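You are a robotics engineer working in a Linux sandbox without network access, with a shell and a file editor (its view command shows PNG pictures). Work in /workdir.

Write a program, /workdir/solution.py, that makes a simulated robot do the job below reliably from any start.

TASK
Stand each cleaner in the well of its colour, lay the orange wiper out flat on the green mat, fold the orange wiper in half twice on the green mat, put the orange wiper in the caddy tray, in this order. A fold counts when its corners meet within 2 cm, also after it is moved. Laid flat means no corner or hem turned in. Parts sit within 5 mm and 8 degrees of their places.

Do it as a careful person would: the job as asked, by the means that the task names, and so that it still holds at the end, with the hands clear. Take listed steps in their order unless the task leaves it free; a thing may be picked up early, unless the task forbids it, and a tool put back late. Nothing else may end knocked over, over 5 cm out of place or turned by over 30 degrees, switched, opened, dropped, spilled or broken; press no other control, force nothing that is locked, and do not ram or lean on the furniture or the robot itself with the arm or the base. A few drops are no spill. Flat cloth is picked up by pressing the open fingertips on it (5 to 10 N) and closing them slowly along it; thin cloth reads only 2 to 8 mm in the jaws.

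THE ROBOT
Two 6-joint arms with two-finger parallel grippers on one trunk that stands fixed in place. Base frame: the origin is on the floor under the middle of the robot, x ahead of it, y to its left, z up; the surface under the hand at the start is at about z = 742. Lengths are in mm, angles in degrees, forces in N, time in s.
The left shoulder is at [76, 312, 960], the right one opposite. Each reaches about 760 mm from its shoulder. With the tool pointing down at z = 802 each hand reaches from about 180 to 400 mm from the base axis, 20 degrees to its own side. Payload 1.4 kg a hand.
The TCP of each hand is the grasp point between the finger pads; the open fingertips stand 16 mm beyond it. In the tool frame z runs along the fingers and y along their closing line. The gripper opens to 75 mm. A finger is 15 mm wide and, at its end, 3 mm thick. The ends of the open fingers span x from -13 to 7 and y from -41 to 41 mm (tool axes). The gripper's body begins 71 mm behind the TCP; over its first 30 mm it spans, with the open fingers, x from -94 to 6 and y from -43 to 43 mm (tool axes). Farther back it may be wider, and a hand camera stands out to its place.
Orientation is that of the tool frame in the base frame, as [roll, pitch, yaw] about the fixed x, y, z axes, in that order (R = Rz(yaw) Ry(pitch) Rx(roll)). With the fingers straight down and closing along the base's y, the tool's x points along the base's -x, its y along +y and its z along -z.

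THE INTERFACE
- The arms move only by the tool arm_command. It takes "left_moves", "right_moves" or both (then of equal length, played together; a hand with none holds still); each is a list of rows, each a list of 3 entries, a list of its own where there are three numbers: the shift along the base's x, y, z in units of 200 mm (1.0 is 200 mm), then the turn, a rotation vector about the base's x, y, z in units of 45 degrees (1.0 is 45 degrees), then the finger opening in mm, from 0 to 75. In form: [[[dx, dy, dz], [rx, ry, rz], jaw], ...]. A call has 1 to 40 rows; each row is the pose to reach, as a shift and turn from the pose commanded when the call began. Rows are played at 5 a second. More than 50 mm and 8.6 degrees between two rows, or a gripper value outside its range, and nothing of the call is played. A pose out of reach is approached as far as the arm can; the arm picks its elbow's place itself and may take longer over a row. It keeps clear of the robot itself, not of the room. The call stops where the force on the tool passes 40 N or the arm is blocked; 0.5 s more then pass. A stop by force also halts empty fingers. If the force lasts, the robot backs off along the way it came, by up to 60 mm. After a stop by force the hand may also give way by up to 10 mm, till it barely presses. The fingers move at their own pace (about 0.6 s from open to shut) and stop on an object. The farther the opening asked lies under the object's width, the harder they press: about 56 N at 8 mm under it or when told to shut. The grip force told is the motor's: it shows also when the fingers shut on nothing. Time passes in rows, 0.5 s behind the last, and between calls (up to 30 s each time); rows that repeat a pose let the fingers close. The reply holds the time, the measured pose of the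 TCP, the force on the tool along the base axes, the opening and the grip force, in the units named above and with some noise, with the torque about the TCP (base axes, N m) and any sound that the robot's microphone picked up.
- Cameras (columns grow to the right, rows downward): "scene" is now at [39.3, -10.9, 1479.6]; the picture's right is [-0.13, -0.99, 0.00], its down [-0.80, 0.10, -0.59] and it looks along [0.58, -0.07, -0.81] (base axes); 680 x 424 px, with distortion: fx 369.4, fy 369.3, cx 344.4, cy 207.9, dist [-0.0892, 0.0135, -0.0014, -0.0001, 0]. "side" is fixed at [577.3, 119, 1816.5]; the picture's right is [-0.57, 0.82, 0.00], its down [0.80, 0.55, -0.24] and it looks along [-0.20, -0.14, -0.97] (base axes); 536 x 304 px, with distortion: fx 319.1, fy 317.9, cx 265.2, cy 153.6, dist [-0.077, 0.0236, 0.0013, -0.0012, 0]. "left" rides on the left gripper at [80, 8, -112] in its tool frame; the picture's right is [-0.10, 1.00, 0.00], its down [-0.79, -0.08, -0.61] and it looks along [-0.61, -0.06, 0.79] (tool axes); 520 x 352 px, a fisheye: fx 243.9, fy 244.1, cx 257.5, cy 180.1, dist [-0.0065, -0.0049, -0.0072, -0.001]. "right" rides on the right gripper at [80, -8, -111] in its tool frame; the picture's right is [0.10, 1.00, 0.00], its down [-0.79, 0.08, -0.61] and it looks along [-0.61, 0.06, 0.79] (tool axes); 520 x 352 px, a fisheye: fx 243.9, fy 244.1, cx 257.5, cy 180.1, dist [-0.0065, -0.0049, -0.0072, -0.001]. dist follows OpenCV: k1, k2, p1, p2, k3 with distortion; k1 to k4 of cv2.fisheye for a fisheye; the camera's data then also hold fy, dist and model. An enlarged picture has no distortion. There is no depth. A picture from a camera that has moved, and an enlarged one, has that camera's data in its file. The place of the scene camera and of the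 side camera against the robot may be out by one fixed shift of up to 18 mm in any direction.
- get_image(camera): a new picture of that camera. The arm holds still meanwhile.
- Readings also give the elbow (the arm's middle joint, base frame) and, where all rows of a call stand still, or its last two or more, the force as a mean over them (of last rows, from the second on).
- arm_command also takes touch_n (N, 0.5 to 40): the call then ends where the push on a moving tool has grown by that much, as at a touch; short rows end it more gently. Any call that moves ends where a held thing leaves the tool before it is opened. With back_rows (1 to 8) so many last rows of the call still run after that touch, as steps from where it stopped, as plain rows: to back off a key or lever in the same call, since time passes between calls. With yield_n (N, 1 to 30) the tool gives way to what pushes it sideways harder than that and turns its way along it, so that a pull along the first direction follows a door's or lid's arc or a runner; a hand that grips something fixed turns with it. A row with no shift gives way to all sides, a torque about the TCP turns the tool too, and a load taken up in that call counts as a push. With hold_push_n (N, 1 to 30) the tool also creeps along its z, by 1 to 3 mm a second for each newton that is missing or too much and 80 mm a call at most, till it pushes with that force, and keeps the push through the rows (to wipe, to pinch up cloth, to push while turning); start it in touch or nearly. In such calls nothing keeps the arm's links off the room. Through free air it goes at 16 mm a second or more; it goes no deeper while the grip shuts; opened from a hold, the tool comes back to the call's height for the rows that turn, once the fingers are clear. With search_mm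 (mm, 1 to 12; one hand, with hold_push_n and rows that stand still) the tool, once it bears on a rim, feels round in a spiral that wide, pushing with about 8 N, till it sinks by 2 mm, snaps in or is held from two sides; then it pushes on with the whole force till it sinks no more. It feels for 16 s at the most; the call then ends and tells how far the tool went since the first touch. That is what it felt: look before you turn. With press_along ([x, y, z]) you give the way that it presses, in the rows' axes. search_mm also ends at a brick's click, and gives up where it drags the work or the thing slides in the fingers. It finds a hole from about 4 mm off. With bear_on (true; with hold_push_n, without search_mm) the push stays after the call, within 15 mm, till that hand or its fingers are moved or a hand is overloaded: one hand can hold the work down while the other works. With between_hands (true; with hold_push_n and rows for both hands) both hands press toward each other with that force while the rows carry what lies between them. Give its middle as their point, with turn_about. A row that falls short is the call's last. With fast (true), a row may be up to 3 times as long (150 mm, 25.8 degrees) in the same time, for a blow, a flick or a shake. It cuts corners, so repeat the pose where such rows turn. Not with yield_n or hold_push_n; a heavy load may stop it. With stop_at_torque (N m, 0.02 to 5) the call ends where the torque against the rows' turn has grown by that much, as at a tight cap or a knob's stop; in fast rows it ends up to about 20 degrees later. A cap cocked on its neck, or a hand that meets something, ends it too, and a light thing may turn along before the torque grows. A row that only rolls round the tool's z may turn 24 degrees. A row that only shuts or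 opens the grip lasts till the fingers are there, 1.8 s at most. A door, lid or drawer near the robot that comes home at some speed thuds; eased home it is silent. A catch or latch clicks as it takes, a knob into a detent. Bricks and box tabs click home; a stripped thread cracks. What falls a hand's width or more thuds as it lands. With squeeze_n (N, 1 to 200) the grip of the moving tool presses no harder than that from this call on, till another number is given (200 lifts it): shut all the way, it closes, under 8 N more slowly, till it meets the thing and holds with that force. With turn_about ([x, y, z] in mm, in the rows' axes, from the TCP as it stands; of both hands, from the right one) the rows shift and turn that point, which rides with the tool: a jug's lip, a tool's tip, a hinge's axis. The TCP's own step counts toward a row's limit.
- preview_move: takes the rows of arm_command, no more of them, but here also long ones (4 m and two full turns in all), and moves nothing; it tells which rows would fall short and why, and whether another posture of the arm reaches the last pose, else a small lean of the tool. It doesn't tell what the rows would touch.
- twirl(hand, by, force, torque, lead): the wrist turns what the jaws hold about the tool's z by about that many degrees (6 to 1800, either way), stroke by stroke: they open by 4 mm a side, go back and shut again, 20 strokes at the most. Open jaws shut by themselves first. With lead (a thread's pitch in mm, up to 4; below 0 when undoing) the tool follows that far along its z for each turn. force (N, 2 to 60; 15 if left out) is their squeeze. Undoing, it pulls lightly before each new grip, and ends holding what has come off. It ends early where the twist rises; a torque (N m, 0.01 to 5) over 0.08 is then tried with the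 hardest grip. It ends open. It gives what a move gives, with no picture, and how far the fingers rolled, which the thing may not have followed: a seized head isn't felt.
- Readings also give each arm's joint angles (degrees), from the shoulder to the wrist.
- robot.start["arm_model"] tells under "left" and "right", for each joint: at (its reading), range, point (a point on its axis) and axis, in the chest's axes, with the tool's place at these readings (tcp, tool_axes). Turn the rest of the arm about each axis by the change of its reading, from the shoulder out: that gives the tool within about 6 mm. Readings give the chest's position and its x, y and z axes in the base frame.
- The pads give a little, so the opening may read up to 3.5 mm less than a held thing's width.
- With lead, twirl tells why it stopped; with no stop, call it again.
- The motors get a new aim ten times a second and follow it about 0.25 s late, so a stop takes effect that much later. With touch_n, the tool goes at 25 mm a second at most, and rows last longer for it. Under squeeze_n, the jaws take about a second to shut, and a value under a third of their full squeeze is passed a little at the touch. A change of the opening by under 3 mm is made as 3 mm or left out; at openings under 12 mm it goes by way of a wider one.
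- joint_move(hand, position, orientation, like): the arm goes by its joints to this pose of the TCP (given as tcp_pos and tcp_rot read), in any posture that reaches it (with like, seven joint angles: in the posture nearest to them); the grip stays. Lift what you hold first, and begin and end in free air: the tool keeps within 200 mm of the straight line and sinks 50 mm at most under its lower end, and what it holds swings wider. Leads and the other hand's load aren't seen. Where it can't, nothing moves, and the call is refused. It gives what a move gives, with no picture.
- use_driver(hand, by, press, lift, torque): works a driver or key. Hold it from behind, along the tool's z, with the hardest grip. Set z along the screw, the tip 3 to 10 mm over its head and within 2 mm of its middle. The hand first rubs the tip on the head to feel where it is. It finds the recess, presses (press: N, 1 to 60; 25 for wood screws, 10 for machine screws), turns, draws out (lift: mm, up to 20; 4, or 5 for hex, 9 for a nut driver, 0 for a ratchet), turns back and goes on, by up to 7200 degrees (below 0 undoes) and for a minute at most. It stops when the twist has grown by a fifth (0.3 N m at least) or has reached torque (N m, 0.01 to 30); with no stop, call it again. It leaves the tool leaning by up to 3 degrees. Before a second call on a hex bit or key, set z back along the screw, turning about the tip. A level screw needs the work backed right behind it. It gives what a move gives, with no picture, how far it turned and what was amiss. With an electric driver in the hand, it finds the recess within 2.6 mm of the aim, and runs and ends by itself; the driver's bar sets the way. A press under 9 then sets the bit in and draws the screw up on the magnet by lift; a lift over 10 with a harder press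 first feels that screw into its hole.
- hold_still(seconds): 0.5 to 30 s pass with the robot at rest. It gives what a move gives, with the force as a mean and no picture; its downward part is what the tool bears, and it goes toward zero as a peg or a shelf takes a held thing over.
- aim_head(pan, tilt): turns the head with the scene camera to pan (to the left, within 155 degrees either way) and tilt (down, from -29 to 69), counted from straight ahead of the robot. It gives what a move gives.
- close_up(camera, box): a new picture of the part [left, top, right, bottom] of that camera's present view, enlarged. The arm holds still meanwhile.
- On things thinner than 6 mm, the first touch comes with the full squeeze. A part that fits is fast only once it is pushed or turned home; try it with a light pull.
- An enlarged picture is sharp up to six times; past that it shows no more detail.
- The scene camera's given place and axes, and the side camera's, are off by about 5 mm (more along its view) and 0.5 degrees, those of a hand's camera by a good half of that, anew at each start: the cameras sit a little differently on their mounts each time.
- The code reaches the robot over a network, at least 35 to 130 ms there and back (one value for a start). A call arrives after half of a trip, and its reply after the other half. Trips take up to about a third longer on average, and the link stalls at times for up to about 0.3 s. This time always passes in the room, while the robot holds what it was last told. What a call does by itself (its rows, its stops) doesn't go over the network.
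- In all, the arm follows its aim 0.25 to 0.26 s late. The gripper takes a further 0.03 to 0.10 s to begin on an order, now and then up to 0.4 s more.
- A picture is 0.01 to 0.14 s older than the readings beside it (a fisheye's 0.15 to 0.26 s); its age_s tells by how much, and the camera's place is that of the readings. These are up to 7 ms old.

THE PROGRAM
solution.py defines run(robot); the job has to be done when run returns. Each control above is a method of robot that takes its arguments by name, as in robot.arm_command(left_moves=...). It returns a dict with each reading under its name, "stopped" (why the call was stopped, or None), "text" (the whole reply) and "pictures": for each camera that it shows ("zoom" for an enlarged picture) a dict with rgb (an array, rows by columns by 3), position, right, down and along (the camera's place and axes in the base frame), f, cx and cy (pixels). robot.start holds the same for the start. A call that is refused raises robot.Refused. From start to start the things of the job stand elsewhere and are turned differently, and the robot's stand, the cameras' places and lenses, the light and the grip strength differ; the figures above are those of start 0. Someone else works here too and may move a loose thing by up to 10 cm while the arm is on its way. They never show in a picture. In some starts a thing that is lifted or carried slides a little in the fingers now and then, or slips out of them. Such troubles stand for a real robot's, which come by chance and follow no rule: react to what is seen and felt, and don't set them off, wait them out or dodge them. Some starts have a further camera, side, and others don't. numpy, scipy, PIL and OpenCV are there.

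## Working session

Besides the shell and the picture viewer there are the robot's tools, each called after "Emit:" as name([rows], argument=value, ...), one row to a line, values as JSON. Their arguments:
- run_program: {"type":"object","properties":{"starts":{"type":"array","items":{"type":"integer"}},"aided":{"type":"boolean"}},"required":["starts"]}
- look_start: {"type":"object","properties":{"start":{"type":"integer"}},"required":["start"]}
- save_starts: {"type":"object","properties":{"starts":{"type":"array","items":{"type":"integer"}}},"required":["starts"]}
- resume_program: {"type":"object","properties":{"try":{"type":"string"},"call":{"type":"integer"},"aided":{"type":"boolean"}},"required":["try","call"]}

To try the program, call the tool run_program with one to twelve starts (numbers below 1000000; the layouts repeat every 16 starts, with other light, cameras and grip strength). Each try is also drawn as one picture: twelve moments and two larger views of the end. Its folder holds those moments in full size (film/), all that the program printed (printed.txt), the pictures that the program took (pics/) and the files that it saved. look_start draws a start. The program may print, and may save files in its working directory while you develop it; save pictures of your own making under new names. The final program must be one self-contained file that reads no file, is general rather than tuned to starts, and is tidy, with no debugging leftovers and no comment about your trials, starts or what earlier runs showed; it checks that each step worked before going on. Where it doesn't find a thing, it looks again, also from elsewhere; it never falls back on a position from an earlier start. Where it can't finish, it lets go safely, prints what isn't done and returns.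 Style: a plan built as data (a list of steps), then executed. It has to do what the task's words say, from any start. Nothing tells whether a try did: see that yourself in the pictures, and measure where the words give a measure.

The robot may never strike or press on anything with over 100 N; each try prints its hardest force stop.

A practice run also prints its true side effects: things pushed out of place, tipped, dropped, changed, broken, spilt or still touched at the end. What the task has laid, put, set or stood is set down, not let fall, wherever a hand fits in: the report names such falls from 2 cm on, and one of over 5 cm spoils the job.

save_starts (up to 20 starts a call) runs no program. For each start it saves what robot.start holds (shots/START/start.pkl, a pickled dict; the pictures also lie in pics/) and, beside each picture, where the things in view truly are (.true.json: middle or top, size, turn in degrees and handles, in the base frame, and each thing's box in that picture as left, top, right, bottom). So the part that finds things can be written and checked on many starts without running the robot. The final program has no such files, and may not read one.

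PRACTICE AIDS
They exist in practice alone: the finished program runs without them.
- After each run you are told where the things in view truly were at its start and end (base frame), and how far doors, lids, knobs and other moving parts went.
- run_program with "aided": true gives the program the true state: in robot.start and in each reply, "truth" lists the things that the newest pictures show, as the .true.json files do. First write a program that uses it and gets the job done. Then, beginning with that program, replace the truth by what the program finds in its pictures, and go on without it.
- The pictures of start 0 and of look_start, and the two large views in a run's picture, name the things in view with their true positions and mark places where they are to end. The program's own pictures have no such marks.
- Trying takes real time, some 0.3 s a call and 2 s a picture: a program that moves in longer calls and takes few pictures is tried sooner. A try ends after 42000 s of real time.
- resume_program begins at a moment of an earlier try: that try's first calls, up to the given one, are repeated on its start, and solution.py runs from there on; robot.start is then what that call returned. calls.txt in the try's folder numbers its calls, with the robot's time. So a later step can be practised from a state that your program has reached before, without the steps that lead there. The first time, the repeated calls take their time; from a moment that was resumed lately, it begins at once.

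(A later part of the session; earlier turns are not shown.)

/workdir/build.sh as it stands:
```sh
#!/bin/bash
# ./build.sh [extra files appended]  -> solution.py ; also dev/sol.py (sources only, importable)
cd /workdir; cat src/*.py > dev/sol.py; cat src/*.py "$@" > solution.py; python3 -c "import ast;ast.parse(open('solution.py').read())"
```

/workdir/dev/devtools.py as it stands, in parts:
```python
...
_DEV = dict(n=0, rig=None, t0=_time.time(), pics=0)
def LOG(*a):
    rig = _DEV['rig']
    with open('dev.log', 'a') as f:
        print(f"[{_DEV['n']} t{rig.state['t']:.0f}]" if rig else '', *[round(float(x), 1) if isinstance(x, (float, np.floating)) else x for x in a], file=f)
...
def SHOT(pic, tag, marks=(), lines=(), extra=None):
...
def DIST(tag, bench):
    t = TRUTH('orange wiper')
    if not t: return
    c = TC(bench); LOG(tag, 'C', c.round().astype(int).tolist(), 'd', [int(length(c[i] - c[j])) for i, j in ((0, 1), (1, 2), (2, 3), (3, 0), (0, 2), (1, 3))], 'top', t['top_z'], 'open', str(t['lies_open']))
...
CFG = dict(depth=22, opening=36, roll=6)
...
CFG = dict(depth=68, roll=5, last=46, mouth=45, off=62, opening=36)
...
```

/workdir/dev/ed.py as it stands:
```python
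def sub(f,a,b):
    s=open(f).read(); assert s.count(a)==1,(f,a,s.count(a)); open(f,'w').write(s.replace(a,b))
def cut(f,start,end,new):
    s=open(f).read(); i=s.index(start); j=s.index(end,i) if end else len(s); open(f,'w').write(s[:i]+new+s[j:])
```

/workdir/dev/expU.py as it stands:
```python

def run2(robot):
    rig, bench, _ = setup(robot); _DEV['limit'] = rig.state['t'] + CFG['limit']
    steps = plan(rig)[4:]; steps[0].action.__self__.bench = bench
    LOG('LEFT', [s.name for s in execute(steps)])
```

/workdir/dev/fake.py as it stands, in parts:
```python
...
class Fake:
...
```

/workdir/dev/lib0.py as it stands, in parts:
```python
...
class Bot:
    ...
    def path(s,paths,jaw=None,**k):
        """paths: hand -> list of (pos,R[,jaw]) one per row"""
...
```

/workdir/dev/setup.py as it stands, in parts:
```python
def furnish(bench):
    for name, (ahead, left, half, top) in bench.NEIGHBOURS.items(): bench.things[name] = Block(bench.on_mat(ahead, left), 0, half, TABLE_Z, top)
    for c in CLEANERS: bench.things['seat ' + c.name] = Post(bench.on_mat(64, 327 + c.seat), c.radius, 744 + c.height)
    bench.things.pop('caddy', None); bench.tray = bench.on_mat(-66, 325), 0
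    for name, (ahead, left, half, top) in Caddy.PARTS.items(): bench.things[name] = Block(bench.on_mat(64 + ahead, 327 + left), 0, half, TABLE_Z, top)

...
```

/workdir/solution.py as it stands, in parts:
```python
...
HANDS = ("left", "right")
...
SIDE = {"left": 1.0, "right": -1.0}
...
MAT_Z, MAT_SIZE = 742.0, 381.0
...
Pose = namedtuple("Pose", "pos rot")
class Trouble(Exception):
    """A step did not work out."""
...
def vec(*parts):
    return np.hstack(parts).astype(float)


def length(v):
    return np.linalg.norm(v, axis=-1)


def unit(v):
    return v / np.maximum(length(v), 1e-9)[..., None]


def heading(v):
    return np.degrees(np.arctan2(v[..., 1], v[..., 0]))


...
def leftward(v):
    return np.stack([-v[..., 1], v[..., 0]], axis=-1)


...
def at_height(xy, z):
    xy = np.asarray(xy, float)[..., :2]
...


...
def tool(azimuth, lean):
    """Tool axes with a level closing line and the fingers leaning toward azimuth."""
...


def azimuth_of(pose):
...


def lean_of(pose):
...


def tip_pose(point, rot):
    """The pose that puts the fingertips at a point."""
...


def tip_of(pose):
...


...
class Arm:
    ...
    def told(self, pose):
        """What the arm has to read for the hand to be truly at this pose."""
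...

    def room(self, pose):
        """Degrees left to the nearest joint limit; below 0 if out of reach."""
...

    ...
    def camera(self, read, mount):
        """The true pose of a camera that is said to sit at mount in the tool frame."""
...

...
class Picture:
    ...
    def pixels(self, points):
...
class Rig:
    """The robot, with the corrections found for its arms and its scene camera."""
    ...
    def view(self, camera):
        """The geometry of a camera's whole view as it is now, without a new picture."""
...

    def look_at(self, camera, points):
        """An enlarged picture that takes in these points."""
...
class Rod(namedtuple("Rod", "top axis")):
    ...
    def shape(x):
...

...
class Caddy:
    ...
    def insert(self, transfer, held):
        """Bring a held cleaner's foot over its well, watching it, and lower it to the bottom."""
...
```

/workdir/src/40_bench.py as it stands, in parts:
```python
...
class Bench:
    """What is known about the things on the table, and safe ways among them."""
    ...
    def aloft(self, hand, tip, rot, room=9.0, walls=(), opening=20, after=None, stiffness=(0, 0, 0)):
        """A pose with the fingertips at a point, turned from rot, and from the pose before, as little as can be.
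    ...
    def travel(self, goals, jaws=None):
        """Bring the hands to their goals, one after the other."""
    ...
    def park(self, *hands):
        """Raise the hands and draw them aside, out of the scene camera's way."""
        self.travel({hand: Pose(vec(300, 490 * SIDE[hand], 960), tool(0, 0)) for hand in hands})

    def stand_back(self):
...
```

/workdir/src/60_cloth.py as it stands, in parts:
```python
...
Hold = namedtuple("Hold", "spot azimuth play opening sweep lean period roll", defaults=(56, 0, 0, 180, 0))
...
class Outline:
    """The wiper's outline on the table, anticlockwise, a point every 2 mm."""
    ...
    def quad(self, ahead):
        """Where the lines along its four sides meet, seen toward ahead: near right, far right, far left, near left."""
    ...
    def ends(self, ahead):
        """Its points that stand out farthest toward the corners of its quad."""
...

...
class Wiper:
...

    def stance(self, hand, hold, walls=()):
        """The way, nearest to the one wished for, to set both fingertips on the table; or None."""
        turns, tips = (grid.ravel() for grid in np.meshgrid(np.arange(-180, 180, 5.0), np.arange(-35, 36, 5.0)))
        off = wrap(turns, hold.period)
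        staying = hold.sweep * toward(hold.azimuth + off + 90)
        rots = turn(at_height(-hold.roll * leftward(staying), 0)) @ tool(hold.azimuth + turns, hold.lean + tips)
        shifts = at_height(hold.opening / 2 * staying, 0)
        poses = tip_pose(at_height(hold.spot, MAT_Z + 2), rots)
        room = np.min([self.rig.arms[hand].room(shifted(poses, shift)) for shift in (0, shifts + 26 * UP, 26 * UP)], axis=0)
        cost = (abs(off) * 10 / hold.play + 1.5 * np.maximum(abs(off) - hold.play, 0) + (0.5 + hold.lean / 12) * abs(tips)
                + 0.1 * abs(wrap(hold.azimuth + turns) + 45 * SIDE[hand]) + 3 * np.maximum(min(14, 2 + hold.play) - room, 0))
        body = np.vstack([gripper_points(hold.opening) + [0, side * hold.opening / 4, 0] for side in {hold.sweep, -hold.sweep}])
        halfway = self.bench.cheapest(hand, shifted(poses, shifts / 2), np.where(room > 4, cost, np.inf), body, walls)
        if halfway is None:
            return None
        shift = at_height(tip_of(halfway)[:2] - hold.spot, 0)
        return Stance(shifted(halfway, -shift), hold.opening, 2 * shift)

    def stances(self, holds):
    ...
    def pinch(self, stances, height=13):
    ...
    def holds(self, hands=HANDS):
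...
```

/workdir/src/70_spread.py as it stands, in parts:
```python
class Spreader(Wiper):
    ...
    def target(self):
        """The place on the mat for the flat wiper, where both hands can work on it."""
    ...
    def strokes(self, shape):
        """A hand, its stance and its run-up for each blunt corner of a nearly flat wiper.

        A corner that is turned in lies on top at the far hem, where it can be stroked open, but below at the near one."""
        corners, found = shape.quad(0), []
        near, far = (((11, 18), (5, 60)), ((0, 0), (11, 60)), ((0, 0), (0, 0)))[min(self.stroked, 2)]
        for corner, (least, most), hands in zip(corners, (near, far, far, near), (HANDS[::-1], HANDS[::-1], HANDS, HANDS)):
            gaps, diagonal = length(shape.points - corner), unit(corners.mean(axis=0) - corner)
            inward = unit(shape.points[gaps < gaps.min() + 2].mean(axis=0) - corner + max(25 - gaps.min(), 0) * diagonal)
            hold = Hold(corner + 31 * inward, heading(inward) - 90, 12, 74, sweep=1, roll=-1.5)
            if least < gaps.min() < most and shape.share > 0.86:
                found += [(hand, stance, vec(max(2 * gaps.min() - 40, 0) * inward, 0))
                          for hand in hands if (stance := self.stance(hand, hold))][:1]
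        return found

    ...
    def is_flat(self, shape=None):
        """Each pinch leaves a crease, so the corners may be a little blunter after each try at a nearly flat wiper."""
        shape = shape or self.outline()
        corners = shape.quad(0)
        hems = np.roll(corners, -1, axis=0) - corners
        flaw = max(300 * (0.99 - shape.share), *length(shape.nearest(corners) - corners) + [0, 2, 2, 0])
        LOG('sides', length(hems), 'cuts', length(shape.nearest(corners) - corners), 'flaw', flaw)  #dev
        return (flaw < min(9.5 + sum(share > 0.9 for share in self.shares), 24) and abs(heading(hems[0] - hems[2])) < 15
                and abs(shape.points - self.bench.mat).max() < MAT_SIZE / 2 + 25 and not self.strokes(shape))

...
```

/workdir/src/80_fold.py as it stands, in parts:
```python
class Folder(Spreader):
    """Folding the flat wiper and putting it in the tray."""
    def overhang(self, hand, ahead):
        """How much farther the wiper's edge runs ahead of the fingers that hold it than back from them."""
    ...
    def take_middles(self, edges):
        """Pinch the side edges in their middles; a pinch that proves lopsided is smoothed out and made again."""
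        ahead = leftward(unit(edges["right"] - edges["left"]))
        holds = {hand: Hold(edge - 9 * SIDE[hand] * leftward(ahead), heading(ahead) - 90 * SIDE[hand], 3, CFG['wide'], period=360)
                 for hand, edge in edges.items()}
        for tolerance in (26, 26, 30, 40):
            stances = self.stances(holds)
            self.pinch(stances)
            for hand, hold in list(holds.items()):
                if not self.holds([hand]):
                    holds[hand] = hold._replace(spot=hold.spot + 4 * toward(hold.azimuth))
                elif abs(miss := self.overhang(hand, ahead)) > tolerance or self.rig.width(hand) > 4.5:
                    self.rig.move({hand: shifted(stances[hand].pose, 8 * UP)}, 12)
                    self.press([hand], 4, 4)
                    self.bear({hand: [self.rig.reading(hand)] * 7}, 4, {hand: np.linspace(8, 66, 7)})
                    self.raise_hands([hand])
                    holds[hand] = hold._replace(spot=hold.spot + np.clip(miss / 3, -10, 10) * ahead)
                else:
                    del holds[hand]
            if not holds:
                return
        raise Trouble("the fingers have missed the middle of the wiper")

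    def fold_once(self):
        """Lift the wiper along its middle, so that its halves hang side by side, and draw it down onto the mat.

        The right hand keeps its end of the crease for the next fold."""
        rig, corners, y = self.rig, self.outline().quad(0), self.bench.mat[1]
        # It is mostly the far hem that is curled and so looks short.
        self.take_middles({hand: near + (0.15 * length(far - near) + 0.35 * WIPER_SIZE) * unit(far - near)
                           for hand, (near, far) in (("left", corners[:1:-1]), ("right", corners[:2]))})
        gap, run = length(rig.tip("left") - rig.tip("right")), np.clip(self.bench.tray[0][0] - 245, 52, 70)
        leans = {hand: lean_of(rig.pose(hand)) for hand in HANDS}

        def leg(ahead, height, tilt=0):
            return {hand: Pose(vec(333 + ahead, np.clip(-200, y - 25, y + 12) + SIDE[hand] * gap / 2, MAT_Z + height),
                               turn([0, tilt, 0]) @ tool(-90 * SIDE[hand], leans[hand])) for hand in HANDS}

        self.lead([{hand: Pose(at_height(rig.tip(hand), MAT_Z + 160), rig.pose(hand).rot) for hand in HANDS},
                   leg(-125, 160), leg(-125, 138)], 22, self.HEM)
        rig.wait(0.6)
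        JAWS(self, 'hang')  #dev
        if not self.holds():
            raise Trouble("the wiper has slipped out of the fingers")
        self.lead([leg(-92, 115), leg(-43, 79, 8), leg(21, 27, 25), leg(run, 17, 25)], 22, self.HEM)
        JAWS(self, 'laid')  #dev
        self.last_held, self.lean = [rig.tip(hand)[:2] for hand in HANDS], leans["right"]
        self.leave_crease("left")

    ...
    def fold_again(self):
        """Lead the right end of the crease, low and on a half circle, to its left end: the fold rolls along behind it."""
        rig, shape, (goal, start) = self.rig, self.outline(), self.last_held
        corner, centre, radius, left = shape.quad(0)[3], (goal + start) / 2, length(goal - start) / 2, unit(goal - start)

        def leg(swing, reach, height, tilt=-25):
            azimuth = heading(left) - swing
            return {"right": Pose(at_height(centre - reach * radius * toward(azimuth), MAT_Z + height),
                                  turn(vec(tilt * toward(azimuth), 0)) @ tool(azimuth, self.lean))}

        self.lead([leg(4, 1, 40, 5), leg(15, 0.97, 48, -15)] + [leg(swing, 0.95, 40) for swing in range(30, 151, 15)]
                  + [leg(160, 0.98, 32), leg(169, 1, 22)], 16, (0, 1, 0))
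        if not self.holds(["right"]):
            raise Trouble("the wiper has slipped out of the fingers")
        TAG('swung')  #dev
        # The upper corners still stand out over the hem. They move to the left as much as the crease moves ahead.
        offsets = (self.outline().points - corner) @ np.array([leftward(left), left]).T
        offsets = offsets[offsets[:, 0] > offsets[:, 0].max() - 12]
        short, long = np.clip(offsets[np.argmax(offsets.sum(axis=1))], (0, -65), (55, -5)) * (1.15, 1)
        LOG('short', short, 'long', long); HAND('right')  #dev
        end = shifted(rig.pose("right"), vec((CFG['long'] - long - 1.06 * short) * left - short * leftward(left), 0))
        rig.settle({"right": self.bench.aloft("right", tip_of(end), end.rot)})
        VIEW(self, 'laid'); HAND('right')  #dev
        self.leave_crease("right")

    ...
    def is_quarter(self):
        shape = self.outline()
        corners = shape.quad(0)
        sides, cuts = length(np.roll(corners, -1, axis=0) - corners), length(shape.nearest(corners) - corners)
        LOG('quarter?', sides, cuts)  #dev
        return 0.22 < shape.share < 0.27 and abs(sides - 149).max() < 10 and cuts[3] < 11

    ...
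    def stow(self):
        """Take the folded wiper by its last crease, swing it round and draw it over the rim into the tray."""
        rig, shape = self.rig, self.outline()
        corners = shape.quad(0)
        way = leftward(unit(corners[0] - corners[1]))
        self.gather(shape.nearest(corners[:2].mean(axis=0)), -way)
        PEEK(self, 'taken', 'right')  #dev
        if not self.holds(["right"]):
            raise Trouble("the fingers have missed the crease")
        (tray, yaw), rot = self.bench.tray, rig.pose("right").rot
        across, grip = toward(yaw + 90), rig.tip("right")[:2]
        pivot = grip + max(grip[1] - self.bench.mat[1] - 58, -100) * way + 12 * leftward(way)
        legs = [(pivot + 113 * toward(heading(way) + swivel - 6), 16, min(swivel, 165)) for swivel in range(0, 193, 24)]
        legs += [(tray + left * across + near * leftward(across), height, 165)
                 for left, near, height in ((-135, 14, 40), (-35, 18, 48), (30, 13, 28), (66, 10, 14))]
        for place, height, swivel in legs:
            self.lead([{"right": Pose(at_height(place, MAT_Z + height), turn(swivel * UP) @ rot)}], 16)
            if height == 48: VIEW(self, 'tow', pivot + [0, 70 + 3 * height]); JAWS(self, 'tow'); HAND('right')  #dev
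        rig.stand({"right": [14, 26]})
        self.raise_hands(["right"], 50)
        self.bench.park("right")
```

```bash
cd /workdir; rm -rf old/src_098; cp -r src old/src_098; python3 - <<'E'
import sys; sys.path.insert(0,'dev')
from ed import *
sub('src/40_bench.py','''        """Raise the hands and draw them aside, out of the scene camera's way."""
        self.travel({hand: Pose(vec(300, 490 * SIDE[hand], 960), tool(0, 0)) for hand in hands})
''','''        """Raise the hands and draw them aside, out of the scene camera's way; one that is hemmed in goes last."""
        goals = {hand: Pose(vec(300, 490 * SIDE[hand], 960), tool(0, 0)) for hand in hands}
        try:
            self.travel(goals)
        except Trouble:
            self.travel(dict(reversed(goals.items())))
''')
sub('src/60_cloth.py','''    def stance(self, hand, hold, walls=()):''','''    def curls(self, shape, offset=(40, -260), azimuth=90):
        """How high each corner stands up, told by how far it seems out of place when it is seen from the right."""
        self.bench.travel({"right": self.bench.aloft("right", at_height(shape.middle + offset, 980), tool(azimuth, 38))})
        picture = self.rig.look_at("right", at_height(shape.points + 60 * unit(shape.points - shape.middle), MAT_Z))
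        self.bench.park("right")
        seen = Outline(picture)
        corners = seen.quad(0)
        SHOT(picture, 'curls', extra=dict(mat=self.bench.mat, border=shape.points)); DIST('curls', self.bench)  #dev
        LOG('CURLS', length(seen[seen.ends(0)] - corners) * (picture.pos[2] - MAT_Z) / length(corners - picture.pos[:2]))  #dev
        return length(seen[seen.ends(0)] - corners) * (picture.pos[2] - MAT_Z) / length(corners - picture.pos[:2])

    def stance(self, hand, hold, walls=()):''')
sub('src/70_spread.py','''zip(corners, (near, far, far, near),''','''zip(corners, (near, (0, 0), far, near),''')
sub('src/70_spread.py','''+ [0, 2, 2, 0])
''','''+ [0, 6, 2, 0])
        if shape.share > 0.93: self.curls(shape)  #dev
''')
sub('src/70_spread.py','''(((11, 18), (5, 60)),''','''(((11, 18), (7, 60)),''')
sub('src/80_fold.py',''' * (1.15, 1)''','')
sub('src/80_fold.py','''(30, 13, 28), (66, 10, 14)''','''(24, 13, 28), (57, 10, 14)''')
sub('src/80_fold.py','''        LOG('quarter?', sides, cuts)  #dev
''','''        LOG('quarter?', sides, cuts); 0.22 < shape.share < 0.27 and self.curls(shape)  #dev
''')
cut('src/80_fold.py','''        """Pinch the side edges in their middles;''','''    def fold_once''','''        """Pinch the side edges in their middles."""
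        ahead = leftward(unit(edges["right"] - edges["left"]))
        for depth in (9, 13, 17):
            self.pinch(self.stances({hand: Hold(edge - depth * SIDE[hand] * leftward(ahead), heading(ahead) - 90 * SIDE[hand],
                                                3, CFG['wide'], period=360) for hand, edge in edges.items() if not self.holds([hand])}))
            if self.holds():
                for hand in HANDS: self.overhang(hand, ahead)  #dev
                return
        raise Trouble("the fingers have missed the middle of the wiper")

''')
open('dev/devtools.py','a').write("CFG.update(long=6, limit=800)\n")
E
./build.sh dev/devtools.py dev/setup.py dev/expU.py; cd /tmp/dry; cat > c.py <<'E'
import sys,time; sys.path[:0]=['/workdir','/workdir/dev']
import solution as S, numpy as np, os
from fake import Fake
from solution import *
for st,mat in ((8,(360,-95)),(2,(410,-245)),(11,(360,-45)),(3,(360,-195))):
    r=Fake(st); rig=Rig(r); bench=Rig and Bench(rig); bench.mat=vec(mat); S._DEV['rig']=rig; furnish(bench); w=Folder(bench); y=mat[1]
    for name,mid,half in (('flat',w.target(),150),('quarter',vec(335,np.clip(-200,y-25,y+12)+75),75)):
        p=bench.aloft('right',at_height(mid+(40,-260),980),tool(90,38)); bench.travel({'right':p}); v=rig.view('right')
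        px=v.pixels(at_height(mid+half*np.array([(-1,-1),(1,-1),(1,1),(-1,1)]),742))
        print(mat,name,'az',round(azimuth_of(p)),'lean',round(lean_of(p)),'room',rig.arms['right'].room(p).round(),'cam',(v.pos-vec(mid,742)).round(),px.round().tolist(),'tip',v.pixels(tip_of(p)).round())
        bench.park('right')
E
python c.py
```

```text
(360, -95) flat az 80 lean 37 room 9.0 cam [  15. -399.  288.] [[420.0, 71.0], [232.0, 34.0], [252.0, 125.0], [367.0, 147.0]] tip [259. 159.]
(360, -95) quarter az 90 lean 36 room 9.0 cam [  40. -400.  293.] [[342.0, 92.0], [261.0, 69.0], [255.0, 113.0], [318.0, 129.0]] tip [259. 159.]
(410, -245) flat az 71 lean 30 room 11.0 cam [ -10. -384.  307.] [[436.0, 82.0], [250.0, 64.0], [280.0, 158.0], [395.0, 174.0]] tip [259. 158.]
(410, -245) quarter az 82 lean 19 room 10.0 cam [  15. -376.  330.] [[352.0, 133.0], [271.0, 121.0], [272.0, 170.0], [336.0, 180.0]] tip [259. 158.]
(360, -45) flat az 91 lean 26 room 11.0 cam [  38. -388.  316.] [[390.0, 103.0], [215.0, 56.0], [219.0, 153.0], [331.0, 180.0]] tip [258. 159.]
(360, -45) quarter az 90 lean 37 room 12.0 cam [  44. -400.  291.] [[333.0, 83.0], [249.0, 66.0], [246.0, 110.0], [311.0, 121.0]] tip [258. 159.]
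(360, -195) flat az 82 lean 19 room 11.0 cam [  15. -376.  330.] [[404.0, 109.0], [227.0, 85.0], [244.0, 183.0], [358.0, 201.0]] tip [259. 159.]
(360, -195) quarter az 81 lean 25 room 10.0 cam [  18. -384.  319.] [[351.0, 115.0], [268.0, 105.0], [271.0, 153.0], [335.0, 160.0]] tip [259. 159.]
```

```bash
cd /tmp/dry; cat > c.py <<'E'
import sys,time; sys.path[:0]=['/workdir','/workdir/dev']
import solution as S, numpy as np, os
from fake import Fake
from solution import *
res={}
for st,mat in ((8,(360,-95)),(2,(410,-245)),(11,(360,-45)),(3,(360,-195))):
    r=Fake(st); rig=Rig(r); bench=Rig and Bench(rig); bench.mat=vec(mat); S._DEV['rig']=rig; furnish(bench); w=Folder(bench); y=mat[1]
    for name,mid,half in (('flat',w.target(),170),('quarter',vec(335,np.clip(-200,y-25,y+12)+75),95)):
      for az in (20,35,50,65):
       for lean in (15,25,35):
        for off in ((40,-260),(90,-270),(130,-290)):
         for z in (930,980):
          p=tip_pose(at_height(mid+off,z),tool(az,lean)); v=rig.view('right'); arm=rig.arms['right']
          v.pos,v.rot=arm.camera(arm.told(p),rig.mounts['right'])
          g=np.array([(a,b) for a in np.linspace(-1,1,9) for b in np.linspace(-1,1.2,9)])
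          px=v.pixels(at_height(mid+half*g,742))
          edge=np.min([px,v.size-px]); fing=np.min(np.maximum(abs(px[:,0]-259)-50,150-px[:,1]))
          res.setdefault((az,lean,off,z),[]).append((arm.room(p),edge,fing,*(v.pos-vec(mid,742))))
for k,v in res.items():
    m=np.min(v,0)
    if m[0]>5 and m[1]>5 and m[2]>0: print(k,m.round())
E
python c.py
```

```text
(50, 25, (90, -270), 930) [  13.   27.    1.   15. -372.  268.]
(50, 35, (40, -260), 930) [  20.   14.    1.  -43. -372.  245.]
(50, 35, (90, -270), 930) [  16.   19.   13.    7. -382.  245.]
```

```bash
cd /workdir; python3 - <<'E'
import sys; sys.path.insert(0,'dev')
from ed import *
sub('src/60_cloth.py','def curls(self, shape, offset=(40, -260), azimuth=90):','def curls(self, shape):')
sub('src/60_cloth.py','at_height(shape.middle + offset, 980), tool(azimuth, 38))','at_height(shape.middle + [90, -270], 930), tool(50, 35))')
E
./build.sh dev/devtools.py dev/setup.py dev/expU.py; cd /tmp/dry; python k.py lay fold1 fold2 stow
```

```text
(360, -95)
   lay 45 s cpu 3 room/clear/gap/limb/tilt [  7  14  82  77 -31]     
   fold1 30 s cpu 2 room/clear/gap/limb/tilt [  6  27  79  13 -25]     
   fold2 14 s cpu 1 room/clear/gap/limb/tilt [  9  24  99  99 -25]     
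   stow 43 s cpu 2 room/clear/gap/limb/tilt [  7  13  99  78 -55]     r[ 350 -119  783]
(410, -245)
   lay 50 s cpu 4 room/clear/gap/limb/tilt [  9  14  66  77 -35]     
   fold1 30 s cpu 2 room/clear/gap/limb/tilt [  9  26  91  55 -25]     
   fold2 13 s cpu 1 room/clear/gap/limb/tilt [  9  25  99  99 -25]     
   stow 42 s cpu 2 room/clear/gap/limb/tilt [  9  13  99  99 -55]     r[ 350 -242  783]
(360, -245)
   lay 50 s cpu 4 room/clear/gap/limb/tilt [  9  22  71  71 -40]     
   fold1 30 s cpu 2 room/clear/gap/limb/tilt [ 10  22  93  69 -25]     
   fold2 13 s cpu 1 room/clear/gap/limb/tilt [ 11  15  99  99 -25]     
   stow 43 s cpu 2 room/clear/gap/limb/tilt [  5  12  99  99 -55]  r[283 136 755]   r[ 350 -242  783]
(360, -45)
   lay 44 s cpu 3 room/clear/gap/limb/tilt [  8  32  65  38 -27]     
   fold1 29 s cpu 2 room/clear/gap/limb/tilt [ 11  22  85  13 -25]     
   fold2 14 s cpu 1 room/clear/gap/limb/tilt [  9  24  99  99 -25]     
   stow 44 s cpu 2 room/clear/gap/limb/tilt [  6  12  99  66 -55]     r[350 -69 783]
(360, -195)
   lay 46 s cpu 3 room/clear/gap/limb/tilt [ 10  14  91  99 -36]     
   fold1 31 s cpu 2 room/clear/gap/limb/tilt [  2  22  67  12 -25] l[389 -23 786]    
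   fold2 13 s cpu 1 room/clear/gap/limb/tilt [ 12  24  99  99 -25]     
   stow 43 s cpu 2 room/clear/gap/limb/tilt [  5  13  99  96 -55]     r[ 350 -199  804]
(410, -145)
   lay 48 s cpu 3 room/clear/gap/limb/tilt [  9  17  70  53 -35]     
   fold1 30 s cpu 2 room/clear/gap/limb/tilt [  9  26  86  29 -25]     
   fold2 13 s cpu 1 room/clear/gap/limb/tilt [  9  25  99  99 -25]     
   stow 42 s cpu 2 room/clear/gap/limb/tilt [  9  15  99  99 -55]     r[ 350 -169  803]
```

```bash
cd /workdir; cat >> dev/devtools.py <<'E'
import builtins as _b
def print(*a, **k):
    if 'file' in k or not str(a[0]).startswith('Trouble'): _b.print(*a, **k)
E
./build.sh dev/devtools.py dev/setup.py dev/expU.py
```

```text
(no output)
```

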